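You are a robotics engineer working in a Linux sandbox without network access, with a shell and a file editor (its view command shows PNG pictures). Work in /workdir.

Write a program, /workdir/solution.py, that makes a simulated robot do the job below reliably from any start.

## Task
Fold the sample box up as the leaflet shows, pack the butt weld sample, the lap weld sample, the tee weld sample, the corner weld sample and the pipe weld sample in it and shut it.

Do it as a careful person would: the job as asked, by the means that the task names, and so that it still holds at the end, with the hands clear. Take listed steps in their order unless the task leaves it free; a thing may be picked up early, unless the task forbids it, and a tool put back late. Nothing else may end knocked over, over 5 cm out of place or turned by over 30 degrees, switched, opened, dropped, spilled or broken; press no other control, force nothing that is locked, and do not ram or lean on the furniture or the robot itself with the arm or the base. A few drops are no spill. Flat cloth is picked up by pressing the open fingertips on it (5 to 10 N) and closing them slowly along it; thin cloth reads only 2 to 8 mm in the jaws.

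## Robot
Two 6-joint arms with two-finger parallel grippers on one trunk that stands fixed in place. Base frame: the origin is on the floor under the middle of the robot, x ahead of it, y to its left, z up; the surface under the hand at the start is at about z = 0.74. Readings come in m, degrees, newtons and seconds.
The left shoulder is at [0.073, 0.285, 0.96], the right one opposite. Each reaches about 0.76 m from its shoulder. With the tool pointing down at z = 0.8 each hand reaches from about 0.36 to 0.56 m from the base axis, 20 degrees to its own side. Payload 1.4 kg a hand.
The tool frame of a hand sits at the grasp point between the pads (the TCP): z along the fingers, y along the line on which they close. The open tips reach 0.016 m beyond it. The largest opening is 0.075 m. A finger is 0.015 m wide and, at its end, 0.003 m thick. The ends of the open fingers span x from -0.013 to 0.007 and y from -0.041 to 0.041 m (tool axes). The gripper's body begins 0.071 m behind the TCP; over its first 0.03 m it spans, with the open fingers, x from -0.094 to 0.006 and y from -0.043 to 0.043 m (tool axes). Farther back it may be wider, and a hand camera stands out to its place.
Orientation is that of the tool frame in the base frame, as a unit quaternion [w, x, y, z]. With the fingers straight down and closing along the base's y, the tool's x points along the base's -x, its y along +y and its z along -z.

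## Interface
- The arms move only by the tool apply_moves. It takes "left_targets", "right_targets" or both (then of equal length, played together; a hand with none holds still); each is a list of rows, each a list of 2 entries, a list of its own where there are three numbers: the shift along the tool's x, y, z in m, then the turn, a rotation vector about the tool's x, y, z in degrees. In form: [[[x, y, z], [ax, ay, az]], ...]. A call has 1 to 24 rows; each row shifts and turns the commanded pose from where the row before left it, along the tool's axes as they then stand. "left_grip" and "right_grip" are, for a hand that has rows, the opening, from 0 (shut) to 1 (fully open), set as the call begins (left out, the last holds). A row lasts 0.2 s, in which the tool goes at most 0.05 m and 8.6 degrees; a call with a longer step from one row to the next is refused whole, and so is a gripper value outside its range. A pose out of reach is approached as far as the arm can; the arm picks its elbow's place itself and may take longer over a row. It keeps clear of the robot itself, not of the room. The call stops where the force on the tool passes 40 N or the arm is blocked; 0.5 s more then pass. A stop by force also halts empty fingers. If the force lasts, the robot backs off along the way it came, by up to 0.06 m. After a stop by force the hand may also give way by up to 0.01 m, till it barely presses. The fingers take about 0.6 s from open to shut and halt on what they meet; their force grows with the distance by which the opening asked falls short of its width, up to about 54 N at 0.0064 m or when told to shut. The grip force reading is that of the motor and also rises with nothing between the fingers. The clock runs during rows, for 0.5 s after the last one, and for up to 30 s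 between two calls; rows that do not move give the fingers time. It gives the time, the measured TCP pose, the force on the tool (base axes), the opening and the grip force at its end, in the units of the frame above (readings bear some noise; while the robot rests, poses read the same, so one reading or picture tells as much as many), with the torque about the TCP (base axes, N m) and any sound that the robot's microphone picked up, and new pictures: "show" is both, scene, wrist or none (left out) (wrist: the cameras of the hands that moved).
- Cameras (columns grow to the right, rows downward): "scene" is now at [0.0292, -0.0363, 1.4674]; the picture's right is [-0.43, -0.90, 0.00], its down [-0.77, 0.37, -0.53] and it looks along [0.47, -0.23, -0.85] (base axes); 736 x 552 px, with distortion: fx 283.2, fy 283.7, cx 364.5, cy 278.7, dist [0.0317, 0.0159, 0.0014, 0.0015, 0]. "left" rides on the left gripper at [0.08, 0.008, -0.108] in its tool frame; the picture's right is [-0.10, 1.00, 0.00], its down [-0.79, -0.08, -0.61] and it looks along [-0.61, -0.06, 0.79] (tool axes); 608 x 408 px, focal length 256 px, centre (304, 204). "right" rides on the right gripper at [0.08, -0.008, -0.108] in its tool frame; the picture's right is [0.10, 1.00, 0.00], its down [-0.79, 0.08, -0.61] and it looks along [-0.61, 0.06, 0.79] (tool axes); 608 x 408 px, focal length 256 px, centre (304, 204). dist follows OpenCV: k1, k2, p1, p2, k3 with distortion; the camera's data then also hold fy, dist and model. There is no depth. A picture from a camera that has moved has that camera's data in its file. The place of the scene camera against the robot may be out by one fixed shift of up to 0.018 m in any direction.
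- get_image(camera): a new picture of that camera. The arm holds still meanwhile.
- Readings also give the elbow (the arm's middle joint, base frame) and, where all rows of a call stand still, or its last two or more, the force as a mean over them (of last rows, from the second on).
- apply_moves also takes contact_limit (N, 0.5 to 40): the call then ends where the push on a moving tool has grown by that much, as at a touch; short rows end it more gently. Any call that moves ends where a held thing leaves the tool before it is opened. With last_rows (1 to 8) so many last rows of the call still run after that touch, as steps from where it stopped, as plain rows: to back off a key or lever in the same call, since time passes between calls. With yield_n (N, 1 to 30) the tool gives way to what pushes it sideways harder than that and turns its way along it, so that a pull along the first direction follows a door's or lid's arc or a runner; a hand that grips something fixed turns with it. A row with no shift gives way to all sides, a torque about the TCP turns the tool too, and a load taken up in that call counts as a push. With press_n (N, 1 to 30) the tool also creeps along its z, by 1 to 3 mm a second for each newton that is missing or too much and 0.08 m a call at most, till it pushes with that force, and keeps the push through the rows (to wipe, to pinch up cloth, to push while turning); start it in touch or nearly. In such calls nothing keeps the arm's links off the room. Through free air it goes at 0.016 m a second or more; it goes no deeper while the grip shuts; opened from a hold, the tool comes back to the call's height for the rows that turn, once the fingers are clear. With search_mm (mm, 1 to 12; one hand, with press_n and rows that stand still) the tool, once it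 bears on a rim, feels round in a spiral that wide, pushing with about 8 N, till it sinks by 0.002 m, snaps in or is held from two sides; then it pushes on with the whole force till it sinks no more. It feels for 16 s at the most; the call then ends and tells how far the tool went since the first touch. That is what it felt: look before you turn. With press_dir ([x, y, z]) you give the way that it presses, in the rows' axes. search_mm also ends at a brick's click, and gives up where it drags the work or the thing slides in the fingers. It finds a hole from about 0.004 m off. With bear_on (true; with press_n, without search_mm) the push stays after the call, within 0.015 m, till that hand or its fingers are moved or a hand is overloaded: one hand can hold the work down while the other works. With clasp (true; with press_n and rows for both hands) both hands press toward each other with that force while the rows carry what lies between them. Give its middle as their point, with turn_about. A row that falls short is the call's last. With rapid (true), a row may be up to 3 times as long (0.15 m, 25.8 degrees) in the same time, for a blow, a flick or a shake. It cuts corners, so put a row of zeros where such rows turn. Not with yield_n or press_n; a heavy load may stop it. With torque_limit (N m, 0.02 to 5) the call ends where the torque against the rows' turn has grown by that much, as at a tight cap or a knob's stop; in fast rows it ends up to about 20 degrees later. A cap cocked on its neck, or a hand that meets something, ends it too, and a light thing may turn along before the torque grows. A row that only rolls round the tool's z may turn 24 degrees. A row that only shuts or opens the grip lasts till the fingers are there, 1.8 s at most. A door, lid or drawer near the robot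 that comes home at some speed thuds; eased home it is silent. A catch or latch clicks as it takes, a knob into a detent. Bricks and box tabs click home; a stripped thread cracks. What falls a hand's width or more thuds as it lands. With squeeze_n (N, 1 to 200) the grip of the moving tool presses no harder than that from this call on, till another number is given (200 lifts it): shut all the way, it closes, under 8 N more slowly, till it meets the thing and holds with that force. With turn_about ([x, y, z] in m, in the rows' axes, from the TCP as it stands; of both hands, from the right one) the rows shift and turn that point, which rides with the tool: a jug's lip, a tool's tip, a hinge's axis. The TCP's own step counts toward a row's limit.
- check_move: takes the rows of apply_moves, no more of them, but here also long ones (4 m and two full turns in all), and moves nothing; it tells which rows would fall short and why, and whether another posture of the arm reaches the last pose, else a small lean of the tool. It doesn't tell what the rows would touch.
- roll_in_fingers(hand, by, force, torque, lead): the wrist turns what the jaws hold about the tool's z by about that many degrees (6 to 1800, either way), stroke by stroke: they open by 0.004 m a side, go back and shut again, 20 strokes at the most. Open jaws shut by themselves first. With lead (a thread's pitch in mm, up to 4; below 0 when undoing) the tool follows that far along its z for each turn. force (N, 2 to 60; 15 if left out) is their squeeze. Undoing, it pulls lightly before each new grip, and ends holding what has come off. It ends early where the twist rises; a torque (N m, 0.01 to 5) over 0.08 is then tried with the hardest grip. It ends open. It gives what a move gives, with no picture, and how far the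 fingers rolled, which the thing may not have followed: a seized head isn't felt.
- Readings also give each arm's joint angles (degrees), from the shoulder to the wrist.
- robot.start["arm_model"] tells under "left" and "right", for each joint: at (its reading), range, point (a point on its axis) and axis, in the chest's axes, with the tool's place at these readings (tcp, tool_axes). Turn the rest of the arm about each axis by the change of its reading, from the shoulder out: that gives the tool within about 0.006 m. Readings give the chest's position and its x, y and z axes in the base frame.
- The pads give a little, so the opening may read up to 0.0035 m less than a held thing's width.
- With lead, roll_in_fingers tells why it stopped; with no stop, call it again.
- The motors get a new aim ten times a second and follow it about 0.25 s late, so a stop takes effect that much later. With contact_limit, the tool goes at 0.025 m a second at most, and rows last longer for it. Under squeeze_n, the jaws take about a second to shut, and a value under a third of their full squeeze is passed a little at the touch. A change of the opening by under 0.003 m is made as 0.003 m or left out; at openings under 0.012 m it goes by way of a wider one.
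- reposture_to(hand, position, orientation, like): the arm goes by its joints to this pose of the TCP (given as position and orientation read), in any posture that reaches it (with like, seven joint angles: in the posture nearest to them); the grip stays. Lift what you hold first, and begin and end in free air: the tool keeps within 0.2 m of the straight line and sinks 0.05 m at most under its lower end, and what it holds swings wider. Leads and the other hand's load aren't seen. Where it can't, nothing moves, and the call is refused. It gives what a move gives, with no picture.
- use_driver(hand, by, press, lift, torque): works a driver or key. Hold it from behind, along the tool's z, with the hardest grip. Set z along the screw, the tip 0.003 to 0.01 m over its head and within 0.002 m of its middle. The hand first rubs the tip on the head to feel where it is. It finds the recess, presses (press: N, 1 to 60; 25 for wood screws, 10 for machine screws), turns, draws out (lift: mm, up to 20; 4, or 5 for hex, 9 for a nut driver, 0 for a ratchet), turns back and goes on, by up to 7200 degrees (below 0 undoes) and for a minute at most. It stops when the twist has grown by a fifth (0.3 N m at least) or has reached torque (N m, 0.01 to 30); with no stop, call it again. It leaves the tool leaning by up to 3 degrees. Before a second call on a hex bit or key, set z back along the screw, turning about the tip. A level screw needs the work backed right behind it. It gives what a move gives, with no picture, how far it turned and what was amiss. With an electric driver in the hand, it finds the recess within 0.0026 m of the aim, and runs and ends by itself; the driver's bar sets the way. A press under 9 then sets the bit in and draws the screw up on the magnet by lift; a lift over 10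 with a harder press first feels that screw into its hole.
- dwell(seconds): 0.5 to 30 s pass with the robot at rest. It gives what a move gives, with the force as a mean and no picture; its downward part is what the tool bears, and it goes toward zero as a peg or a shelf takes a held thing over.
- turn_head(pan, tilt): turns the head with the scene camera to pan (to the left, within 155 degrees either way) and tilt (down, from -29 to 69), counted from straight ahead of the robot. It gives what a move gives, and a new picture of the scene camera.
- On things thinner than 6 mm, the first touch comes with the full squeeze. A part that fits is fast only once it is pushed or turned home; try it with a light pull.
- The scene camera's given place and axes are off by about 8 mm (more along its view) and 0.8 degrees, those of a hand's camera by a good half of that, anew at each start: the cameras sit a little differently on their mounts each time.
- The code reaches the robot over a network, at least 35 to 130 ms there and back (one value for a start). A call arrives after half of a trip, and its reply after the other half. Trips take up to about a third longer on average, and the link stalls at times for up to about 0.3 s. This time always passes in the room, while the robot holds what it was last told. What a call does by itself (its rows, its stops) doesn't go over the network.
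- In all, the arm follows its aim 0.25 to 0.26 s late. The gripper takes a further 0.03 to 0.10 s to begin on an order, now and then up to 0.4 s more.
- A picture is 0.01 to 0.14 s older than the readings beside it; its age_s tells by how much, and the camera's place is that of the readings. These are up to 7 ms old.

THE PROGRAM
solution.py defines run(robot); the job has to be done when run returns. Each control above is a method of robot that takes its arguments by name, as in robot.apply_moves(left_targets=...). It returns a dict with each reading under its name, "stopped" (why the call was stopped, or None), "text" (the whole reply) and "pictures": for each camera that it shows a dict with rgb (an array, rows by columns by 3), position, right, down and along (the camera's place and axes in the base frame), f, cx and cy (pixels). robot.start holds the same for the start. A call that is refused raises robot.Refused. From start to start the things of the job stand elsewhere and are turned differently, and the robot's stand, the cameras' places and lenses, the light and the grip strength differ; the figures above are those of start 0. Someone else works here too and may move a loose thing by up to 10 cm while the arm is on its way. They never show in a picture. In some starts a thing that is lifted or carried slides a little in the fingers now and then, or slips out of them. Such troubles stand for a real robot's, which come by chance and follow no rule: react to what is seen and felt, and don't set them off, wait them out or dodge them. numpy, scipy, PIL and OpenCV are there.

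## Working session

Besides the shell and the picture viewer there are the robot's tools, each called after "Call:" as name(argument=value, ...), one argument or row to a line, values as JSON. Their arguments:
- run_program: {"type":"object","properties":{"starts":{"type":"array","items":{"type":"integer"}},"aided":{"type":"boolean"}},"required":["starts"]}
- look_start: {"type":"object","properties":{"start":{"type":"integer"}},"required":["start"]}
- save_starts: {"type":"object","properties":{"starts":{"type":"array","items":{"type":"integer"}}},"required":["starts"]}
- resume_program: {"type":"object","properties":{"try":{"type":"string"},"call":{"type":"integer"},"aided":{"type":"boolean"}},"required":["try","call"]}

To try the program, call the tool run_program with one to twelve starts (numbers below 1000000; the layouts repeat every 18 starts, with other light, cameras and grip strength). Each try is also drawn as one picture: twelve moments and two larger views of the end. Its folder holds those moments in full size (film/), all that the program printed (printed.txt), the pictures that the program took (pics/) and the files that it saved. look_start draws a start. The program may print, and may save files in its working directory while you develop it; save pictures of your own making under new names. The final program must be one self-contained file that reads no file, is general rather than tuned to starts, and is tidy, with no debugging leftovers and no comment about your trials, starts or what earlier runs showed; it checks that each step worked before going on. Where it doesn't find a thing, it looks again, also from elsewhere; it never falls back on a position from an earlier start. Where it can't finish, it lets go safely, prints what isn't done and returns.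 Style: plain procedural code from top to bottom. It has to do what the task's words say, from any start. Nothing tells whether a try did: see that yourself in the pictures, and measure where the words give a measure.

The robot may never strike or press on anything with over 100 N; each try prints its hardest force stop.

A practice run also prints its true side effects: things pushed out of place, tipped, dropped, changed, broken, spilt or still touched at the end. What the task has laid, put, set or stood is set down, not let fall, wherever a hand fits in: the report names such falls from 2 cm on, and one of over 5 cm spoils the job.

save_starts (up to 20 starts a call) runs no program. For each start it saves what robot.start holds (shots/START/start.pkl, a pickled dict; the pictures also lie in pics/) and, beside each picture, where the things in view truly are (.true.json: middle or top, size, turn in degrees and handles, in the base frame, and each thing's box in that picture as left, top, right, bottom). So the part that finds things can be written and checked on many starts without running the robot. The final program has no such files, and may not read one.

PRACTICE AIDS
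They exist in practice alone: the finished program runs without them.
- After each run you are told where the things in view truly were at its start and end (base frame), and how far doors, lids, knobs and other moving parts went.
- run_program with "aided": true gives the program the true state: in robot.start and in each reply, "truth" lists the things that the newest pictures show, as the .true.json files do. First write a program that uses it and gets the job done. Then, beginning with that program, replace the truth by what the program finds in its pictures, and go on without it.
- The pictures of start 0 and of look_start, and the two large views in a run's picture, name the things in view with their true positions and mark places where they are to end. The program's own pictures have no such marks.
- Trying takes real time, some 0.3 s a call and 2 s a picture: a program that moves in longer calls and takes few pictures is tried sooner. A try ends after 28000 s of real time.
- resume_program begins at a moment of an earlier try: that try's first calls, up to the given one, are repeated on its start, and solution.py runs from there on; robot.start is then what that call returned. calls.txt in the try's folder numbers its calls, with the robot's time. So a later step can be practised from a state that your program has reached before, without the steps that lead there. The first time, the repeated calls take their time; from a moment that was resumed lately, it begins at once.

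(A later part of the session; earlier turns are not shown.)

```bash
cd /workdir/src; cat a_base.py b_motion.py c_box.py
```

```text
import re
from contextlib import suppress

import numpy as np
import cv2
from scipy.ndimage import gaussian_filter1d, map_coordinates, maximum_filter1d
from scipy.optimize import least_squares
from scipy.spatial.distance import cdist
from scipy.spatial.transform import Rotation as Rot

np.set_printoptions(precision=4, suppress=True, linewidth=200)
HANDS = ("left", "right")
S = {}
MISHAPS = (RuntimeError, ValueError, IndexError, cv2.error)
UP = np.array([0.0, 0.0, 1.0])
TABLE = 0.74
CARD = 0.0026


def unit(v):
    v = np.asarray(v, float)
    return v / np.linalg.norm(v)


def rot(axis, deg):
    return cv2.Rodrigues(unit(axis) * np.radians(deg))[0]


def sd(deg):
    return np.sin(np.radians(deg))


def cd(deg):
    return np.cos(np.radians(deg))


def axes(z, x):
    z = unit(z)
    x = unit(np.asarray(x, float) - z * np.dot(x, z))
    return np.column_stack([x, np.cross(z, x), z])


def solve(residuals, x, spread, tolerance):
    """Least squares from x, with a pull toward zero by this spread. Gives the best x and the spread that is left."""
    fit = least_squares(lambda y: np.r_[residuals(x + y * spread), x / spread + y], np.zeros(len(x)), ftol=tolerance)
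    return x + fit.x * spread, spread * np.sqrt(np.diag(np.linalg.inv(fit.jac.T @ fit.jac)))


def read_pose(r, hand):
    w, x, y, z = r[hand + "_orientation"]
    return np.array(r[hand + "_position"], float), Rot.from_quat([x, y, z, w]).as_matrix()


def joints_for(hand, p, R):
    """Joint angles (base, shoulder, elbow, pitch, yaw, roll) for a pose."""
    w = np.asarray(p) - 0.1663 * R[:, 2] - 0.044 * R[:, 0] - [0.06, 0.3 if hand == "left" else -0.3, 0.96]
    a = np.arctan2(w[1], w[0])
    M = rot(UP, -np.degrees(a)) @ R
    yaw = np.arcsin(np.clip(M[1, 2], -1, 1))
    pitch = np.arctan2(-M[2, 2], M[0, 2])
    if pitch < -np.pi / 2:
        pitch += 2 * np.pi
    N = (rot([0, 1, 0], np.degrees(pitch)) @ rot(UP, np.degrees(yaw))).T @ M
    roll = np.arctan2(N[1, 0], -N[2, 0])
    r = np.hypot(w[0], w[1]) - 0.02 - 0.074 * np.cos(pitch)
    h = w[2] + 0.074 * np.sin(pitch)
    l1, l2 = 0.264, np.hypot(0.245, 0.06)
    c = (r * r + h * h - l1 * l1 - l2 * l2) / (2 * l1 * l2)
    bend = np.arccos(np.clip(c, -1, 1))
    shoulder = np.arctan2(r, h) - np.arctan2(l2 * np.sin(bend), l1 + l2 * np.cos(bend))
    elbow = bend + np.arctan2(0.06, 0.245)
    return np.degrees([a, shoulder, elbow, pitch - shoulder - elbow + np.pi / 2, yaw, roll])


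RANGE = np.array([[-140, -87.5, 20, -87.5, -87.5, -117.5], [140, 117.5, 174.5, 87.5, 87.5, 117.5]])


def margin(hand, p, R):
    """How far the nearest joint stays from its end."""
    q = joints_for(hand, p, R)
    return min((q - RANGE[0]).min(), (RANGE[1] - q).min())


def ray(cam, px):
    px = np.asarray(px, float).reshape(-1, 2)
    K = np.array([[cam["f"], 0, cam["cx"]], [0, cam.get("fy", cam["f"]), cam["cy"]], [0, 0, 1.0]])
    n = cv2.undistortPoints(px.reshape(-1, 1, 2), K, np.asarray(cam.get("dist", np.zeros(5)), float)).reshape(-1, 2)
    return n[:, :1] * cam["right"] + n[:, 1:] * cam["down"] + cam["along"]


def on_plane(cam, px, z):
    d = ray(cam, px)
    return cam["position"] + d * ((z - cam["position"][2]) / d[:, 2:])


def project(cam, pts):
    q = (np.asarray(pts, float).reshape(-1, 3) - cam["position"]) @ np.column_stack([cam["right"], cam["down"], cam["along"]])
    z = np.maximum(q[:, 2], 1e-3)
    x, y = q[:, 0] / z, q[:, 1] / z
    if "dist" in cam:
        k1, k2, p1, p2, k3 = cam["dist"]
        r2 = x * x + y * y
        g = 1 + r2 * (k1 + r2 * (k2 + r2 * k3))
        x, y = x * g + 2 * p1 * x * y + p2 * (r2 + 2 * x * x), y * g + p1 * (r2 + 2 * y * y) + 2 * p2 * x * y
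    return np.column_stack([cam["cx"] + cam["f"] * x, cam["cy"] + cam.get("fy", cam["f"]) * y])


def chain(hand, q):
    """Pose of the TCP and the 6 x 6 Jacobian (per radian) at these joint angles."""
    p, R = np.array([0.06, 0.3 if hand == "left" else -0.3, 0.96]), np.eye(3)
    steps = [([0, 0, 0], UP, q[0]), ([0.02, 0, 0], [0, 1, 0], q[1]), ([0, 0, 0.264], [0, 1, 0], q[2] - 90),
             ([0.245, 0, 0.06], [0, 1, 0], q[3]), ([0.074, 0, 0], UP, q[4]), ([0, 0, 0], [1, 0, 0], q[5])]
    joints = []
    for shift, axis, angle in steps:
        p = p + R @ shift
        joints.append((p, R @ axis))
        R = R @ rot(axis, angle)
    p = p + R @ [0.1663, 0, -0.044]
    origins, spins = np.array(joints).transpose(1, 0, 2)
    J = np.hstack([np.cross(spins, p - origins), spins]).T
    return p, R @ np.array([[0, 0, 1.0], [0, 1, 0], [-1, 0, 0]]), J


# An arm's errors: joint offsets (deg), sag (deg per N m), shift (m), camera shift (m), camera turn (deg).
ARM_USUAL = np.r_[0, -0.8, 1.0, 0, 0, 0, 0, 0.5, 0, 0.95, 1.35, 0, np.zeros(9)]
ARM_SPREAD = np.r_[0.7, 0.7, 0.7, 3, 3, 2, 0.01, 0.15, 0.15, 0.5, 0.5, 0.01, 0.008, 0.005, 0.004, [0.004] * 3, [0.4] * 3]


def joint_errors(hand, q, errors):
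    _, R, J = chain(hand, q)
    weight = -7.0 * UP
    load = J.T @ np.r_[weight, np.cross(R @ [-0.035, 0, -0.1], weight)] - [0, 2.4, 1.9, 0, 0, 0]
    return errors[:6] + errors[6:12] * load


def true_pose(hand, reply=None, errors=None):
    errors = S["errors"][hand] if errors is None else errors
    q = joints_for(hand, *read_pose(reply or S["last"], hand))
    p, R, _ = chain(hand, q + joint_errors(hand, q, errors))
    return p + errors[12:15], R


def joints_to_read(hand, p, R):
    """What the joints read when the tool truly is at p, R."""
    q = joints_for(hand, p - S["errors"][hand][12:15], R)
    return q - joint_errors(hand, q, S["errors"][hand])


def camera_on(hand, picture, p, R, errors):
    side = 1 if hand == "left" else -1
    look = axes([-0.609, -0.06 * side, 0.791], [-0.098 * side, 0.995, 0])
    look = R @ cv2.Rodrigues(np.radians(errors[18:21]))[0] @ look
    place = p + R @ (np.array([0.08, 0.008 * side, -0.108]) + errors[15:18])
    return dict(picture, position=place, right=look[:, 0], down=look[:, 1], along=look[:, 2])


def hand_camera(hand, reply, errors=None):
    errors = S["errors"][hand] if errors is None else errors
    return camera_on(hand, reply["pictures"][hand], *true_pose(hand, reply, errors), errors)


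STIFFNESS = np.array([1.4, 1.4, 1.4, 0.19, 0.19, 0.19])
STICTION = np.array([0.38, 1.08, 0.8, 0.6, 0.6, 0.58])
TIP = np.array([0.0, 0.0, 0.016])
NO_FORCE = np.zeros(6)


def begin(robot):
    S["robot"] = robot
    S["last"] = robot.start
    S["errors"] = {hand: ARM_USUAL for hand in HANDS}
    S["opening"] = {hand: 0.075 for hand in HANDS}
    S.update(angles={}, clicks=0, samples=[], packed=[], misses=[], hold=None, scene_fix=(np.eye(3), np.zeros(3)), wood=False, plate=False)
    for key in ("cmd", "aim", "lead", "balance", "bias"):
        S[key] = {}
    for hand in HANDS:
        resync(hand)


def ask(control, **args):
    """Call one of the robot's controls; a refusal counts as a mishap."""
    try:
        return getattr(S["robot"], control)(**args)
    except S["robot"].Refused as refusal:
        raise RuntimeError(str(refusal)) from None


def resync(hand):
    p, R = read_pose(S["last"], hand)
    S["cmd"][hand] = (p, R)
    S["aim"][hand] = (*true_pose(hand), NO_FORCE)
    S["balance"][hand] = joints_for(hand, p, R)
    S["lead"][hand] = np.zeros(6)
    S["bias"][hand] = np.zeros(6)


def tip_of(hand):
    p, R = true_pose(hand)
    return p + R @ TIP


def anchor(hand):
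    """In free air, make sure that the robot's commanded pose is the one noted here."""
    p, R = S["cmd"][hand]
    S["last"] = ask("reposture_to", hand=hand, position=p.tolist(), orientation=np.roll(Rot.from_matrix(R).as_quat(), 1).tolist())


def full(pose):
    return np.asarray(pose[0], float), pose[1], np.asarray(pose[2], float) if len(pose) > 2 else NO_FORCE


def between(a, b, n):
    a, b = full(a), full(b)
    turn = Rot.from_matrix(a[1].T @ b[1]).as_rotvec()
    return [(a[0] + (b[0] - a[0]) * s, a[1] @ Rot.from_rotvec(turn * s).as_matrix(), a[2] + (b[2] - a[2]) * s)
            for s in np.arange(1, n + 1) / n]


def rows_needed(a, b, step, turn):
    angle = np.degrees(Rot.from_matrix(a[1].T @ b[1]).magnitude())
    return max(1, int(np.ceil(max(np.linalg.norm(b[0] - a[0]) / step, angle / turn))))


def body_overlap(p, R, opening):
    """How far the hand has to move ahead to keep clear of the robot's own platform."""
    half = max(opening / 2 + 0.026, 0.047)
    corners = [[x, y * side, z] for side in (-1, 1) for x, y, z in (
        (0.006, opening / 2 + 0.026, -0.055), (-0.094, opening / 2 + 0.026, -0.055), (0.006, half, -0.075), (-0.094, half, -0.075),
        (0.006, 0.047, -0.095), (-0.094, 0.047, -0.095), (0.098, 0.024, -0.092), (0.006, opening / 2, 0.016))]
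    x, _, z = (p + np.array(corners) @ R.T).T
    return max(0, np.where(z < 0.875, 0.15 + np.sqrt(np.maximum(0.015 ** 2 - np.maximum(z - 0.86, 0) ** 2, 0)) - x, 0).max())


def command_for(hand, p, R, force):
    """The pose to command so that the soft, sticky joints bring the tool to p, R, pushing with force at its tip."""
    q = joints_to_read(hand, p, R)
    J = chain(hand, q)[2]
    balance = q + J.T @ force / STIFFNESS + S["bias"][hand]
    S["lead"][hand] = np.clip(S["lead"][hand] + (balance - S["balance"][hand]) / 0.12, -1, 1)
    S["balance"][hand] = balance
    p, R, _ = chain(hand, np.clip(balance + STICTION * S["lead"][hand], *RANGE))
    return p + [body_overlap(p, R, S["opening"][hand]), 0, 0], R


def send(poses, grips, extra):
    """Command these poses, one per row, in one call."""
    args = dict(extra, **{hand + "_grip": float(grip) for hand, grip in grips.items()})
    for hand, track in poses.items():
        args[hand + "_targets"] = [[(R0.T @ (p - p0)).tolist(), np.degrees(Rot.from_matrix(R0.T @ R).as_rotvec()).tolist()]
                                   for (p0, R0, *_), (p, R, _) in zip([S["cmd"][hand]] + track, track)]
    S["last"] = r = ask("apply_moves", **args)
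    S["clicks"] += r.get("heard", "").count("click")
    for hand, track in poses.items():
        S["cmd"][hand] = read_pose(r, hand) if r["stopped"] or "out of reach" in r["text"] else track[-1][:2]
    return r


def in_rows(poses):
    """The poses, with more in between where a step is too long for a row."""
    rows, now = {hand: [] for hand in poses}, dict(S["cmd"])
    for step in zip(*poses.values()):
        to = dict(zip(poses, step))
        n = max(rows_needed(now[hand], to[hand], 0.048, 8.4) for hand in poses)
        for hand in poses:
            rows[hand] += between(now[hand], to[hand], n)
        now.update(to)
    return rows


def is_passing(reply, hands):
    """Whether a call was stopped by a mere jolt: a touch that left no force, or a change of the grip."""
    load = max(np.linalg.norm(reply[hand + "_wrist_force"]) for hand in hands)
    held = all(reply[hand + "_width"] > 0.0004 for hand in hands)
    return "left the tool" in reply["stopped"] and held or "passed its limit" in reply["stopped"] and load < 10


def play(tracks, grips={}, rest=2, show="none", **extra):
    """Play lists of aims, one per row, for one or both hands."""
    poses, jolts = {}, 0
    for hand, track in tracks.items():
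        S["opening"][hand] = max(S["last"][hand + "_width"], 0.075 * grips.get(hand, 0))
        poses[hand] = [command_for(hand, *aim) for aim in track]
        poses[hand] += poses[hand][-1:] * rest
        S["aim"][hand] = track[-1]
    while poses[hand]:
        poses, done = in_rows(poses), 24
        r = send({h: track[:24] for h, track in poses.items()}, grips, dict(extra, show=show if len(poses[hand]) <= 24 else "none"))
        if r["stopped"] and jolts < 2 and is_passing(r, tracks):
            jolts, done = jolts + 1, min(int((re.findall(r"row (\d+)", r["stopped"]) or [24])[0]), len(poses[hand])) - 1
        elif r["stopped"] or "out of reach" in r["text"]:
            for h in tracks:
                resync(h)
            raise RuntimeError(r["stopped"] or "a pose was out of reach")
        poses = {h: track[done:] for h, track in poses.items()}
    return r


def go(left=None, right=None, grips={}, step=0.035, turn=7.0, **extra):
    goals = {h: [g] if isinstance(g, tuple) else g for h, g in (("left", left), ("right", right)) if g is not None}
    tracks = {h: [] for h in goals}
    now = {h: S["aim"][h] for h in goals}
    for k in range(max(len(g) for g in goals.values())):
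        to = {h: full(g[min(k, len(g) - 1)]) for h, g in goals.items()}
        n = max(max(rows_needed(now[h], to[h], step, turn), int(np.linalg.norm(to[h][2][:3] - now[h][2][:3]) / 3)) for h in goals)
        for h in goals:
            tracks[h] += between(now[h], to[h], n)
        now = to
    return play(tracks, grips, **extra)


def shut(hand, aim, squeeze):
    """Close the fingers while going to an aim, and wait till they bear. Gives the opening."""
    go(**{hand: aim}, grips={hand: 0}, squeeze_n=squeeze, rest=4)
    for _ in range(3):
        if S["last"][hand + "_finger_force"] < min(0.6 * squeeze, 25):
            go(**{hand: aim}, grips={hand: 0}, rest=1)
    return S["last"][hand + "_width"]


DOWN = axes([0, 0, -1], [-1, 0, 0])
PARK = {"left": (np.array([0.27, 0.36, 0.95]), DOWN), "right": (np.array([0.27, -0.33, 0.95]), DOWN)}


# The blank's panels in mm: parent, a point on the crease, the way out from it, and the outline.
# u runs away from the robot, v from the lid to the front wall; the base's middle is the origin.
def oblong(u, v0, v1):
    return [(-u, v0), (u, v0), (u, v1), (-u, v1)]


PANELS = {
    "base": (None, (0, 0), (0, 1), oblong(91.4, -74, 74)),
    "front wall": ("base", (0, 74), (0, 1), oblong(92.2, 74, 127.1)),
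    "wall top": ("front wall", (0, 127.1), (0, 1), oblong(88, 127.1, 134)),
    "inner wall": ("wall top", (0, 134), (0, 1), oblong(88, 134, 185.5)),
    "back wall": ("base", (0, -74), (0, -1), oblong(92.2, -127.1, -74)),
    "lid": ("back wall", (0, -127.1), (0, -1), oblong(87, -265.1, -127.1)),
    "flap": ("lid", (0, -265.1), (0, -1), [(-83, -265.1), (-70, -309.3), (70, -309.3), (83, -265.1)])}
for name, m in (("far", 1), ("near", -1)):
    PANELS[name + " side"] = ("base", (91.4 * m, 0), (m, 0), [(91.4 * m, -70.6), (144.8 * m, -70.6), (144.8 * m, 70.6), (91.4 * m, 70.6)])
    PANELS[name + " wing"] = ("lid", (87 * m, -212), (m, 0), [(u * m, v) for u, v in (
        (87, -134), (104, -142), (118, -158), (131.3, -184), (131.3, -243), (87, -260))])
    for end, n in (("front", 1), ("back", -1)):
        PANELS[f"{name} {end} ear"] = (name + " side", (118 * m, 70.6 * n), (0, n), [(u * m, v * n) for u, v in (
            (94.6, 70.6), (142.8, 70.6), (142.8, 111), (132, 129.4), (94.6, 129.4))])


def crease(name):
    """A point on the panel's crease and the way out from it, on the flat blank."""
    return np.r_[np.array(PANELS[name][1]) / 1000, CARD / 2], np.r_[PANELS[name][2], 0.0]


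def folded(name, angles):
    """Turn and shift that take points of the flat blank to where this panel stands at these crease angles."""
    if name == "base":
        return np.eye(3), np.zeros(3)
    R, t = folded(PANELS[name][0], angles)
    point, out = crease(name)
    turn = rot(np.cross(out, UP), angles.get(name, 0))
    return R @ turn, t + R @ (point - turn @ point)


def outline(name, angles):
    R, t = folded(name, angles)
    flat = np.array(PANELS[name][3]) / 1000
    return np.column_stack([flat, np.full(len(flat), CARD / 2)]) @ R.T + t


def at(tip, z, x, force=(0, 0, 0), point=TIP):
    """An aim for the tool from the place of its tip, its axes and its push, all in the box's frame."""
    origin, B = S["frame"]
    R, F = B @ axes(z, x), B @ np.asarray(force, float)
    return origin + B @ np.asarray(tip, float) - R @ point, R, np.r_[F, np.cross(R @ point, F)]


def on_table(point):
    """A point of the box's frame in the base frame."""
    return S["frame"][0] + S["frame"][1] @ point


def frame_of(place):
    """Origin and axes of the box's frame from its x, y and yaw."""
    return np.array([place[0], place[1], TABLE]), rot(UP, place[2])


def place_of(frame):
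    return np.array([frame[0][0], frame[0][1], np.degrees(np.arctan2(frame[1][1, 0], frame[1][0, 0]))])
```

```bash
cd /workdir/src; cat h_track.py i_fold.py
```

```text
SIDES = ("far side", "near side")
# Poses from which a hand's camera overlooks the box: the tip (m) in the box's frame, the fingers' way and the camera's side.
OUTLOOKS = {"left": [((0, 0.05, 0.15), (0, 0, -1), (0, 1, 0)), ((-0.03, 0.06, 0.16), (0, 0, -1), (-1, 0, 0)), ((0.02, 0.1, 0.14), (0, -0.3, -1), (-0.5, 1, 0))],
            "right": [((-0.085, -0.16, 0.17), (0.27, 0, -1), (-1, 0, 0)), ((0, -0.22, 0.2), (0, 0.1, -1), (0, -1, 0)), ((-0.06, -0.2, 0.17), (0.2, 0.2, -1), (-1, -1, 0))]}
CLOSE_LOOKS = {"front wall": ((0, 0.14, 0.12), -UP, (0, 1, 0)), "far wing": ((0.09, -0.17, 0.14), (0.15, 0, -1), (0, -1, 0))}
for name, m in (("far", 1), ("near", -1)):
    CLOSE_LOOKS[name + " side"] = (0.1 * m, 0, 0.12), -UP, (0, 1, 0)
    for end, n in (("front", 1), ("back", -1)):
        CLOSE_LOOKS[f"{name} {end} ear"] = (0.056 * m, 0.075 * n, 0.1), -UP, (-1, 0, 0)


def see_box(hand, *choices):
    """Measure the box's place in this hand's newest picture, and from each list of choices the angles that suit. Tells whether that worked."""
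    prepare(S["last"]["pictures"][hand])
    cam, angles, free = hand_camera(hand, S["last"]), S["angles"], [name for options in choices for name in options[0]]
    steady = [name for name in PANELS if not any(name in carried_by(loose) for loose in free)]
    frame = slide_to_fit(cam, S["frame"], angles, 0.021, 6, steady)
    for options in choices:
        angles = swing_to_fit(cam, frame, angles, options)
    names = free + [name for name in SIDES if name not in free and angles.get(name, 0) > 25]
    frame, angles, spread, _ = refine(cam, frame, angles, [0.005, 0.005, 0.002, 0.7, 0.7, 2], names, (0.003, 0.002, 0.0012))
    strength, mean = agreement(cam, frame, angles)
    if strength < 60 or mean < 0.3 or max(spread[:2]) > 0.002 or any(agreement(cam, frame, angles, carried_by(next(iter(options[0]))))[0] < 3 for options in choices):
        return False
    S["frame"], S["angles"] = frame_of(place_of(frame)), angles
    return True


def raised(hand, height=0.88):
    p, R, _ = S["aim"][hand]
    return np.r_[p[:2], max(p[2], height)], R


def overlook(hand, *choices):
    """Look at the box from one outlook after the other, till it is measured."""
    for outlook in [CLOSE_LOOKS[name] for options in choices for name in options[0] if name in CLOSE_LOOKS] + OUTLOOKS[hand]:
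        go(**{hand: [raised(hand), at(*outlook)]}, show="wrist", rest=3)
        if see_box(hand, *choices):
            return
    raise RuntimeError("the box is not where it was")


def look(hand, *choices):
    """Measure the box in the hand's newest picture, else from elsewhere."""
    if not (hand in S["last"].get("pictures", {}) and see_box(hand, *choices)):
        overlook(hand, *choices)


def park(*hands):
    go(**{hand: [raised(hand), PARK[hand]] for hand in hands}, rest=0)


def let_go():
    """Open the hands where they stand, draw them back and park them. The right one gets a second turn, in case the left was in its way."""
    for hand in ("right", "left", "right"):
        for stage in range(3):
            with suppress(*MISHAPS):
                p, R = true_pose(hand)
                S["aim"][hand] = p, R, NO_FORCE
                if stage == 0 and p[2] < 0.87:
                    go(**{hand: (p, R)}, grips={hand: np.clip(S["last"][hand + "_width"] / 0.075 + 0.15, 0.3, 1)}, rest=3)
                elif stage == 1 and p[2] < 0.87:
                    go(**{hand: (p - 0.05 * R[:, 2] + 0.02 * UP, R)}, step=0.015, rest=0)
                elif stage == 2 and np.linalg.norm(p - PARK[hand][0]) > 0.03:
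                    park(hand)
                    anchor(hand)


def find_box(hand, *choices):
    """Seek the box all over the table with the scene camera, then measure it from near."""
    park(*HANDS)
    frame = box_in_scene(scene_camera(), 0.2)
    if frame is not None:
        S["frame"] = frame_of(place_of(frame))
    overlook(hand, *choices)


def see_to(what, act, done, hand, *choices, tries=4):
    """Act till the step is done. After a mishap, let go and find the box again."""
    lost = False
    for _ in range(tries):
        try:
            if lost:
                find_box(hand, *choices)
            lost = False
            if not done():
                act()
            if done():
                return
        except MISHAPS as mishap:
            print(f"{what}: {mishap}")
            lost = True
            let_go()
    raise RuntimeError(f"could not {what}")


def off_place(place, shift, turn):
    now = place_of(S["frame"])
    return apart(now, place) > shift or abs(now[2] - place[2]) > turn


def pressing(hand, spot, height, press=0, pull=np.zeros(3)):
    """An aim for a shut hand whose tips bear on the card at a spot of the table."""
    R, force = axes(-UP, [0, 1, 0]) if hand == "left" else axes([0, 0.25, -1], [0, -1, 0]), pull - press * UP
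    return np.r_[spot[:2], TABLE + height] - R @ TIP, R, np.r_[force, np.cross(R @ TIP, force)]


def drag(place):
    """Press a shut hand on each end of the card and slide it to this place, watching it with the scene camera."""
    ends, press = {"left": (0, 0.15 if angle("front wall") < 5 else 0.02, 0), "right": (0.01, -0.235, 0)}, 5
    spots = {hand: on_table(ends[hand]) for hand in HANDS}
    go(**{hand: [raised(hand), pressing(hand, spots[hand], 0.14), pressing(hand, spots[hand], 0.015)] for hand in HANDS}, grips=dict.fromkeys(HANDS, 0), squeeze_n=20, rest=0)
    go(**{hand: pressing(hand, spots[hand], -0.003) for hand in HANDS}, step=0.004)
    levels = {hand: np.clip(tip_of(hand)[2] - TABLE, -0.001, 0.008) for hand in HANDS}
    for _ in range(5):
        start, tracks = place_of(S["frame"]), {}
        frames = [frame_of(p) for p in np.linspace(start, place, int(max(apart(start, place) / 0.008, abs(start[2] - place[2]) / 1.5)) + 4)]
        for hand in HANDS:
            way = np.array([origin + B @ ends[hand] for origin, B in frames])
            way -= way[0]
            pull = 0.5 * press * way[-1] / max(np.linalg.norm(way[-1]), 0.006)
            tracks[hand] = [pressing(hand, spots[hand] + step, levels[hand], press, pull * min(k / 2, 1)) for k, step in enumerate(way)]
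            spots[hand] = spots[hand] + way[-1]
        play(tracks)
        seen = box_in_scene(scene_camera(), 0.2)
        S["frame"] = frame_of(place if seen is None else place_of(seen))
        if not off_place(place, 0.005, 2) or any(apart(tip_of(hand), on_table(ends[hand])) > 0.035 for hand in HANDS):
            break
    go(**{hand: (true_pose(hand)[0] + 0.002 * UP, S["aim"][hand][1]) for hand in HANDS}, rest=1)
    go(**{hand: raised(hand) for hand in HANDS}, rest=0)
    park("right")
    overlook("left")


def bring_to(place, shift=0.018, turn=7):
    """Drag the box to this place where it stands too far from it."""
    for _ in range(3):
        if off_place(place, shift, turn):
            drag(np.array(place))
    if off_place(place, shift + 0.006, turn + 2):
        raise RuntimeError("the box would not slide")


# Where the box is to stand (x, y, yaw) so that the arms reach well.
FLAT_PLACE, NEAR_PLACE, WORK_PLACE = (0.303, 0.14, 0), (0.361, 0.145, 0), (0.335, 0.135, 0)
TIP_PLACE, ROLL_PLACE = (0.335, 0.15, 0), (0.355, 0.135, 0)
FAR_WING_PLACE, NEAR_WING_PLACE, PACK_PLACE = (0.358, 0.14, -8), (0.374, 0.14, 4), (0.34, 0.125, 0)
EARS = ("far back ear", "near back ear", "far front ear", "near front ear")
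BACK_WALL = span("back wall", 0, 45)
SET_TIME = 4


def angle(name):
    return S["angles"].get(name, 0)


def on_panel(name, angles, point, heading, camera, back=0, moment=0):
    """An aim that has the panel between the jaws: the tip at a point of the flat blank (mm), the fingers along heading."""
    R, t = folded(name, angles)
    Z = np.array([cd(heading), sd(heading), 0])
    tip = np.r_[np.array(point) / 1000, CARD / 2] - back * Z
    p, tool, wrench = at(R @ tip + t, R @ Z, R @ np.cross(UP, Z) * camera)
    return p, tool, wrench + np.r_[0, 0, 0, S["frame"][1] @ R @ np.cross(crease(name)[1], UP) * moment]


def has_card(hand):
    return 0.0004 < S["last"][hand + "_width"] < 0.008


def pinch(hand, aim, squeeze):
    if not 0.0004 < shut(hand, aim, squeeze) < 0.012:
        raise RuntimeError("the fingers missed the card")


def side_lean(name, tilt):
    return 0 if name == "far side" else 0.75 * max(0, tilt - 20)


def straddle(name, inside, tilt, width, press=0, z=CARD, outer=0):
    """The inner fingertip on the base, inside (m) from the crease; the outer finger beyond the side's edge."""
    hinge, out = crease(name)
    Z, X, lean = out * sd(tilt) - UP * cd(tilt), np.array([0, 1.0, 0]), side_lean(name, tilt)
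    Z, X = Z * cd(lean) - X * sd(lean), X * cd(lean) + Z * sd(lean)
    side = -np.sign(axes(Z, X)[:, 1] @ out)
    p, R, wrench = at(hinge * [1, 1, 0] - out * inside + UP * z, Z, X, [0, 0, -press], np.array([-0.002, side * (width / 2 + 0.001), 0.016]))
    return p, R, wrench + np.r_[-outer * UP, np.cross(R @ [-0.002, -side * width / 2, 0.016], -outer * UP)]


def side_grip(name, hand, bend, lean=0, back=0, moment=0):
    m, h = (1 if name == "far side" else -1), (1 if hand == "left" else -1)
    return on_panel(name, {name: bend}, (104 * m, 0), 90 + 90 * m + lean * m * h, -m * h, back, moment)


def lever_side(name):
    """Clamp the side's edge against a fingertip that bears on the base, and rock the hand to bend the side up.
    Tells whether the side came up so far that the hand now holds it by its faces."""
    def stance_of(bend):
        return min(0.025, 0.069 - 0.0535 * cd(bend)), 0.0535 * sd(bend)

    def width(tilt):
        return inside * cd(tilt) + np.sqrt(max(0.0535 ** 2 - (rise + inside * sd(tilt)) ** 2, 0)) - 0.001

    go(left=[raised("left", 0.86), straddle(name, 0.015, -2, 0.075, z=0.085)], grips={"left": 1}, show="wrist", rest=3)
    look("left", span(name, max(0, angle(name) - 10), 70))
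    (inside, rise), top, first = stance_of(angle(name)), 43, 17 if name == "far side" else 9
    go(left=[straddle(name, inside, -2, 0.075, z=0.07), straddle(name, inside, -2, 0.075, z=0.01)], step=0.02)
    go(left=straddle(name, inside, -2, 0.075, z=-0.003), step=0.004)
    go(left=straddle(name, inside, -2, 0.075, first, z=0, outer=2.5), step=0.02)
    play({"left": between(S["aim"]["left"], straddle(name, inside, -2, width(0), first, outer=1.5), 3)}, grips={"left": 0}, squeeze_n=11, rest=3)
    play({"left": [straddle(name, inside, tilt, width(tilt), min(17, first + tilt)) for tilt in np.r_[1, 5.5:top + 1:7.5]]}, rest=0)
    if angle(name) > 15 and S["last"]["left_width"] < 0.035:
        pinch("left", side_grip(name, "left", 125, side_lean(name, 35)), 40)
        return True
    shift = np.clip(NEAR_PLACE[0] - S["frame"][0][0], 0, 0.015) if name == "near side" else 0
    p, R, wrench = straddle(name, inside, top, 0.075, 3)
    go(left=(p + [shift, 0, 0], R, wrench), grips={"left": 1}, rest=1)
    go(left=[(p + [shift, 0, 0.03] + S["frame"][1] @ crease(name)[1] * 0.01, R), straddle(name, 0.015, 0, 0.075, z=0.12)], show="wrist")
    look("left", span(name, 0, 80))
    return False


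def pinch_side(name, hand, lean):
    go(**{hand: [raised(hand), side_grip(name, hand, 88, lean, 0.08)]}, grips={hand: 0.8}, show="wrist", rest=3)
    see_box(hand, span(name, angle(name) - 15, angle(name) + 15))
    p, R, _ = side_grip(name, hand, 88, lean)
    go(**{hand: (p + S["frame"][1] @ crease(name)[1] * 0.025 * cd(angle(name)), R)}, step=0.02)
    pinch(hand, (p, R), 40)


def overfold_side(name, hand, lean, start):
    """Bend the held side far past upright and give the crease time to set."""
    go(**{hand: [side_grip(name, hand, a, lean, moment=max(a - 90, 0) / 130) for a in np.linspace(start, 146 - lean / 16, 5)[1:]]})
    ask("dwell", seconds=SET_TIME)
    go(**{hand: [side_grip(name, hand, a, lean) for a in np.linspace(145, 88, 4)[1:]]})


def leave_side(name, hand, place, lean=0):
    """Carry the box by the held side to this place, let go and look."""
    S["frame"] = frame_of(place)
    go(**{hand: side_grip(name, hand, 86, lean)}, step=0.015)
    go(**{hand: side_grip(name, hand, 86, lean)}, grips={hand: 0.45}, rest=2)
    go(**{hand: side_grip(name, hand, 86, lean, 0.085)}, show="wrist")
    S["angles"][name] = 80
    look(hand, span(name, 35, 100))


def fold_far_side():
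    name = "far side"
    if angle(name) > 45:
        bring_to(WORK_PLACE, 0.04, 10)
        pinch_side(name, "left", 0)
        overfold_side(name, "left", 0, 90)
    else:
        bring_to(FLAT_PLACE, 0.022 if angle(name) > 5 else 0.014, 9 if angle(name) > 5 else 5)
        if not lever_side(name):
            return
        S["frame"][0][0] = max(S["frame"][0][0], FLAT_PLACE[0])
        overfold_side(name, "left", 0, 120)
    leave_side(name, "left", NEAR_PLACE)


def fold_near_side():
    name = "near side"
    if angle(name) <= 45:
        bring_to(NEAR_PLACE, 0.015, 7)
        if lever_side(name):
            leave_side(name, "left", WORK_PLACE)
        return
    bring_to((0.337, 0.125, 0))
    park("left")
    pinch_side(name, "right", 33)
    overfold_side(name, "right", 33, 90)
    leave_side(name, "right", WORK_PLACE, 33)


def ear_grip(name, bend, back=0, side=87):
    m, n = (1 if "far" in name else -1), (1 if "front" in name else -1)
    return on_panel(name, {PANELS[name][0]: side, name: bend}, (121 * m, 114 * n), 90 + 90 * m, -n, back, max(bend - 90, 0) / 300)


def on_blank(height, press=0):
    return at([0, -0.25, 0.005 + height], [0, sd(30), -cd(30)], [0, -1, 0], -press * UP)


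def fold_ear(name):
    """Bend an ear in, while the right hand holds the blank down by its lid."""
    if S["aim"]["right"][0][2] > TABLE + 0.04:
        bring_to(WORK_PLACE)
        go(right=[raised("right"), on_blank(0.12), on_blank(0.012)], grips={"right": 1}, rest=1)
        go(right=on_blank(-0.002), step=0.004, rest=1)
        go(right=on_blank(0, 14))
        overlook("left")
    first = max(angle(name), 15)
    p, R = ear_grip(name, angle(name), 0, angle(PANELS[name][0]))[0], ear_grip(name, first)[1]
    go(left=(p + 0.055 * UP, R), grips={"left": 0.7}, rest=0)
    go(left=(p, R), step=0.02)
    pinch("left", ear_grip(name, first), 30)
    go(left=[ear_grip(name, a) for a in np.linspace(first, 145, 12)[1:]], turn=8.3)
    ask("dwell", seconds=SET_TIME)
    go(left=[ear_grip(name, a) for a in np.linspace(145, 88, 5)[1:]], turn=8.3, rest=1)
    go(left=ear_grip(name, 88), grips={"left": 0.3}, rest=3)
    go(left=ear_grip(name, 88, 0.06), show="wrist")
    S["angles"][name] = 84
    look("left", span(name, -10, 100))


def tipped(pose, name, bend, press=0):
    """The aim carried along as the box is tipped about the crease of this wall."""
    origin, B = S["frame"]
    hinge, out = crease(name)
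    turn, pivot = rot(B @ np.cross(UP, out), bend), origin + B @ hinge
    return pivot + turn @ (pose[0] - pivot), turn @ pose[1], np.r_[-press * UP, 0, 0, 0]


def tip_box(grip, wall, top):
    """Tip the held box onto this wall, so that the table bends its crease. The push comes late, or the card would turn in the jaws."""
    go(left=[tipped(grip, wall, a, 4.5 * (a / top) ** 3) for a in np.linspace(0, top, 9)[1:]])
    ask("dwell", seconds=SET_TIME)
    go(left=[tipped(grip, wall, a) for a in np.linspace(top, 0, 9)[1:]])


def raise_front_wall():
    def grip(bend, back=0):
        return on_panel("far side", {"far side": bend}, (110, 30), 158, -1, back)

    bring_to(WORK_PLACE)
    go(left=[raised("left", 0.85), grip(angle("far side"), 0.07)], grips={"left": 0.5}, rest=0)
    go(left=grip(angle("far side")), step=0.02)
    pinch("left", grip(88), 60)
    S["frame"] = frame_of(TIP_PLACE)
    go(left=grip(88), step=0.015, rest=0)
    tip_box(grip(88), "front wall", 76)
    S["frame"] = frame_of(ROLL_PLACE)
    go(left=grip(88), step=0.015)
    least = 22 if has_card("left") else 0
    go(left=grip(88), grips={"left": 0.4}, rest=3)
    go(left=grip(88, 0.07), rest=0)
    overlook("left", span("front wall", least, 70))


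def astride(tip, tilt, width, force=(0, 0, 0)):
    """The left hand with its jaws along v: the leading fingertip at (v, z) in mm, the fingers pointing back by tilt."""
    return at(np.r_[0, tip] / 1000, [0, -sd(tilt), -cd(tilt)], [-1, 0, 0], force, np.array([-0.002, -width / 2, 0.016]))


def on_inner_wall(front, fold, reach, tilt, push):
    """The leading fingertip on the inner wall's outer face, reach (mm) from the base along the card."""
    top = min(0.6 * fold, 90)
    R, t = folded("inner wall", {"front wall": front, "wall top": top, "inner wall": fold - top})
    tip = R @ [0, 0.074 + reach / 1000, -0.001] + t
    return astride(1000 * tip[1:], tilt, 0.05, push * R[:, 2] if np.isscalar(push) else push)


def near_grip(bend, back=0, press=0):
    p, R, _ = on_panel("near side", {"near side": bend}, (-110, -8), 30, -1, back)
    return p, R, np.r_[-press * UP, 0, 0, 0]


# The inner wall's way over the ears: its bend, the finger's place on it (mm), the hand's tilt and its push (N).
ROLL = ((25, 96, 35, (0, -2, -1)), (50, 95, 20, (0, -2, -2.5)), (75, 93, 5, (0, -1, -4)), (100, 91, 0, (0, 0, -4)),
        (120, 91, 0, (0, 1, -4)), (140, 91, 0, (0, 2, -4)), (160, 93, 0, (0, 3, -3)))
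FRONT_STATES = [{"front wall": front, "wall top": 0.55 * fold, "inner wall": 0.45 * fold} for front in range(10, 76, 4) for fold in (0, 35, 70, 105)]
ROLLED, LOCKED = {"front wall": 89, "wall top": 70, "inner wall": 108}, {"front wall": 89, "wall top": 80, "inner wall": 100}
FRONT_STATES += [ROLLED, LOCKED, {**ROLLED, "inner wall": 90}]


def roll_front_wall():
    """Hold the near side; push the front wall up, roll the inner wall over the ears and press its tabs home."""
    bring_to(ROLL_PLACE, 0.015)
    p, R = near_grip(angle("near side"))[0], near_grip(88)[1]
    go(right=[raised("right"), (p - 0.07 * R[:, 2], R)], left=[raised("left"), astride((190, 120), 45, 0.05)], grips={"right": 0.5, "left": 0.67}, rest=0)
    go(right=(p, R), step=0.02)
    pinch("right", near_grip(91, 0, 1), 60)
    go(right=near_grip(91, 0, 6))
    first = angle("front wall") - 7
    go(left=[astride((190, 55), 45, 0.05), on_inner_wall(first, 0, 96, 45, 0)], rest=0)
    go(left=[on_inner_wall(a, 0, 96, 45, 1) for a in np.linspace(first + 8, 86, 6)], step=0.015)
    for fold, reach, tilt, push in ROLL:
        go(left=on_inner_wall(88, fold, reach, tilt, push), step=0.006, turn=4)
    go(left=astride((50, 11), -8, 0.05, (0, 3, 0)), step=0.005, turn=3)
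    go(left=astride((62, 11), -8, 0.016), grips={"left": 0}, squeeze_n=60, step=0.01, rest=7)
    go(left=astride((66, 13), 0, 0.009), step=0.005, turn=3)
    go(left=astride((66, 13), 0, 0.009), grips={"left": 0.14}, rest=3)
    press_tabs()
    go(right=near_grip(91, 0, 1), rest=0)
    go(right=near_grip(90), grips={"right": 0.4}, rest=2)
    go(right=near_grip(90, 0.08), rest=0)
    park("right")
    look_at_front()


def press_tabs():
    """Grip the double wall lightly and slide down it till both tabs click into their slots; then lift the hand off."""
    for squeeze in (18, 24, 14):
        go(left=astride((70, 28), 0, 0), step=0.005, rest=1)
        go(left=astride((70, 28), 0, 0), grips={"left": 0}, squeeze_n=squeeze, rest=6)
        doubled = 0.0055 < S["last"]["left_width"] < 0.014
        for height in (22, 12):
            if doubled and S["clicks"] < 2:
                go(left=astride((70, height), 0, 0, -21 * UP), step=0.003)
        go(left=true_pose("left"))
        go(left=S["aim"]["left"], grips={"left": 0.16}, rest=3)
        if S["clicks"] >= 2 or not doubled:
            break
    go(left=S["aim"]["left"], grips={"left": 0.4})
    go(left=astride((70, 100), 0, 0), step=0.02, rest=0)


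def look_at_front():
    go(left=astride((70, 105), 0, 0), grips={"left": 0.5}, show="wrist")
    if S["clicks"] >= 2:
        S["angles"].update(LOCKED)
        look("left")
    else:
        look("left", FRONT_STATES)


def seat_tabs():
    go(left=[raised("left"), astride((55, 100), 0, 0.03)], grips={"left": 0.4}, rest=0)
    go(left=astride((55, 28), 0, 0.03), step=0.02)
    press_tabs()
    look_at_front()


def is_rolled():
    return angle("wall top") + angle("inner wall") > 145


def lock_front_wall():
    if is_rolled():
        seat_tabs()
    else:
        S["clicks"] = 0
        roll_front_wall()


def holder(bend=89, back=0, press=0):
    p, R, _ = on_panel("near side", {"near side": bend}, (-112, 15), -32, 1, back)
    return p, R, np.r_[-press * UP, 0, 0, 0]


def take_hold():
    """Grip the near side with the left hand, unless it does so already."""
    if not has_card("left"):
        bring_to((0.355, 0.135, 0), 0.055, 18)
        go(left=[raised("left"), holder(back=0.07)], grips={"left": 0.5}, rest=0)
        go(left=holder(), step=0.02)
        pinch("left", holder(), 60)


def carry(place, press=6):
    take_hold()
    S["frame"] = frame_of(place)
    go(left=holder(), step=0.015, rest=1)
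    go(left=holder(press=press))


def look_at_lid(*choices):
    overlook("right", BACK_WALL, *choices)


def raise_back_wall():
    park("right")
    carry((0.335, 0.145, 0), 0)
    tip_box(holder(), "back wall", 68)
    go(left=holder(), grips={"left": 0.2}, rest=3)
    pinch("left", holder(), 60)
    carry(FAR_WING_PLACE)
    S["angles"]["back wall"] = 25
    look_at_lid()


def wing_grip(name, bend, back=0):
    m = 1 if name == "far wing" else -1
    return on_panel(name, {**S["angles"], name: bend}, (116 * m, -222), 95 + 5 * m, m, back, bend / 900)


def fold_wing(name):
    place, first = (FAR_WING_PLACE, 10) if name == "far wing" else (NEAR_WING_PLACE, 38)
    if off_place(place, 0.008, 4) or not has_card("left"):
        carry(place)
        look_at_lid()
    first = max(first, angle(name))
    p, R = wing_grip(name, angle(name))[0], wing_grip(name, first)[1]
    go(right=[(p - 0.07 * R[:, 2] + 0.04 * UP, R), (p - 0.06 * R[:, 2], R)], grips={"right": 0.7}, rest=0)
    go(right=(p, R), step=0.02)
    pinch("right", wing_grip(name, first), 40)
    go(right=[wing_grip(name, a) for a in np.linspace(first, 152, 12)[1:]], turn=8.3)
    ask("dwell", seconds=SET_TIME)
    go(right=[wing_grip(name, a) for a in np.linspace(152, 90, 5)[1:]], turn=8.3, rest=1)
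    least = 60 if has_card("right") else 0
    go(right=wing_grip(name, 90), grips={"right": 0.3}, rest=3)
    go(right=wing_grip(name, 90, 0.08), rest=0)
    S["angles"][name] = 86
    look_at_lid(span(name, least, 100))


def flap_grip(bend, back=0):
    return on_panel("flap", {**S["angles"], "lid": angle("lid") - bend / 8, "flap": bend}, (0, -282), 62, 1, back, bend / 900)


def fold_flap():
    if off_place(NEAR_WING_PLACE, 0.008, 4) or not has_card("left"):
        carry(NEAR_WING_PLACE)
        look_at_lid()
    first, top = angle("flap"), 108 + angle("flap") / 4
    p, R, _ = flap_grip(first, 0.07)
    go(right=[(p + 0.05 * UP, R), (p, R)], grips={"right": 0.7}, rest=0)
    go(right=flap_grip(first), step=0.02)
    pinch("right", flap_grip(first), 40)
    go(right=[flap_grip(a) for a in np.linspace(first, top, 10)[1:]], turn=8.3)
    ask("dwell", seconds=SET_TIME)
    go(right=[flap_grip(a) for a in np.linspace(top, 0.6 * top, 4)[1:]], turn=8.3, rest=1)
    go(right=flap_grip(0.6 * top), grips={"right": 0.4}, rest=2)
    go(right=flap_grip(0.6 * top, 0.07), rest=0)
    S["angles"]["flap"] = 60
    look_at_lid(span("flap", -10, 90))


def release_box():
    carry(PACK_PLACE)
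    go(left=holder(), rest=1)
    go(left=holder(), grips={"left": 0.35}, rest=2)
    go(left=holder(back=0.08), rest=0)
    park("left")
    look_at_lid()


def set_box_ready():
    see_to("set the box ready", release_box, lambda: not has_card("left") and not off_place(PACK_PLACE, 0.02, 9), "right", BACK_WALL)


def fold_box():
    for name, act in zip(SIDES, (fold_far_side, fold_near_side)):
        see_to(f"fold the {name}", act, lambda: angle(name) >= 76, "left", span(name, 0, 100), tries=16)
    for name in EARS:
        see_to(f"fold the {name}", lambda: fold_ear(name), lambda: angle(name) >= 74, "left", span(name, -10, 100))
    go(right=raised("right", 0.8), rest=0)
    park("right")
    see_to("raise the front wall", raise_front_wall, lambda: angle("front wall") >= 28, "left", span("front wall", 0, 70))
    S["clicks"] = 0
    see_to("lock the front wall", lock_front_wall, lambda: S["clicks"] >= 2, "left", FRONT_STATES, tries=6)
    S["angles"].update(LOCKED)
    see_to("raise the back wall", raise_back_wall, lambda: angle("back wall") >= 17, "right", BACK_WALL)
    for name in ("far wing", "near wing"):
        see_to(f"fold the {name}", lambda: fold_wing(name), lambda: angle(name) >= 74, "right", BACK_WALL, span(name, 0, 100))
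    see_to("fold the flap", fold_flap, lambda: angle("flap") >= 48, "right", BACK_WALL, span("flap", -10, 90))
    set_box_ready()
```

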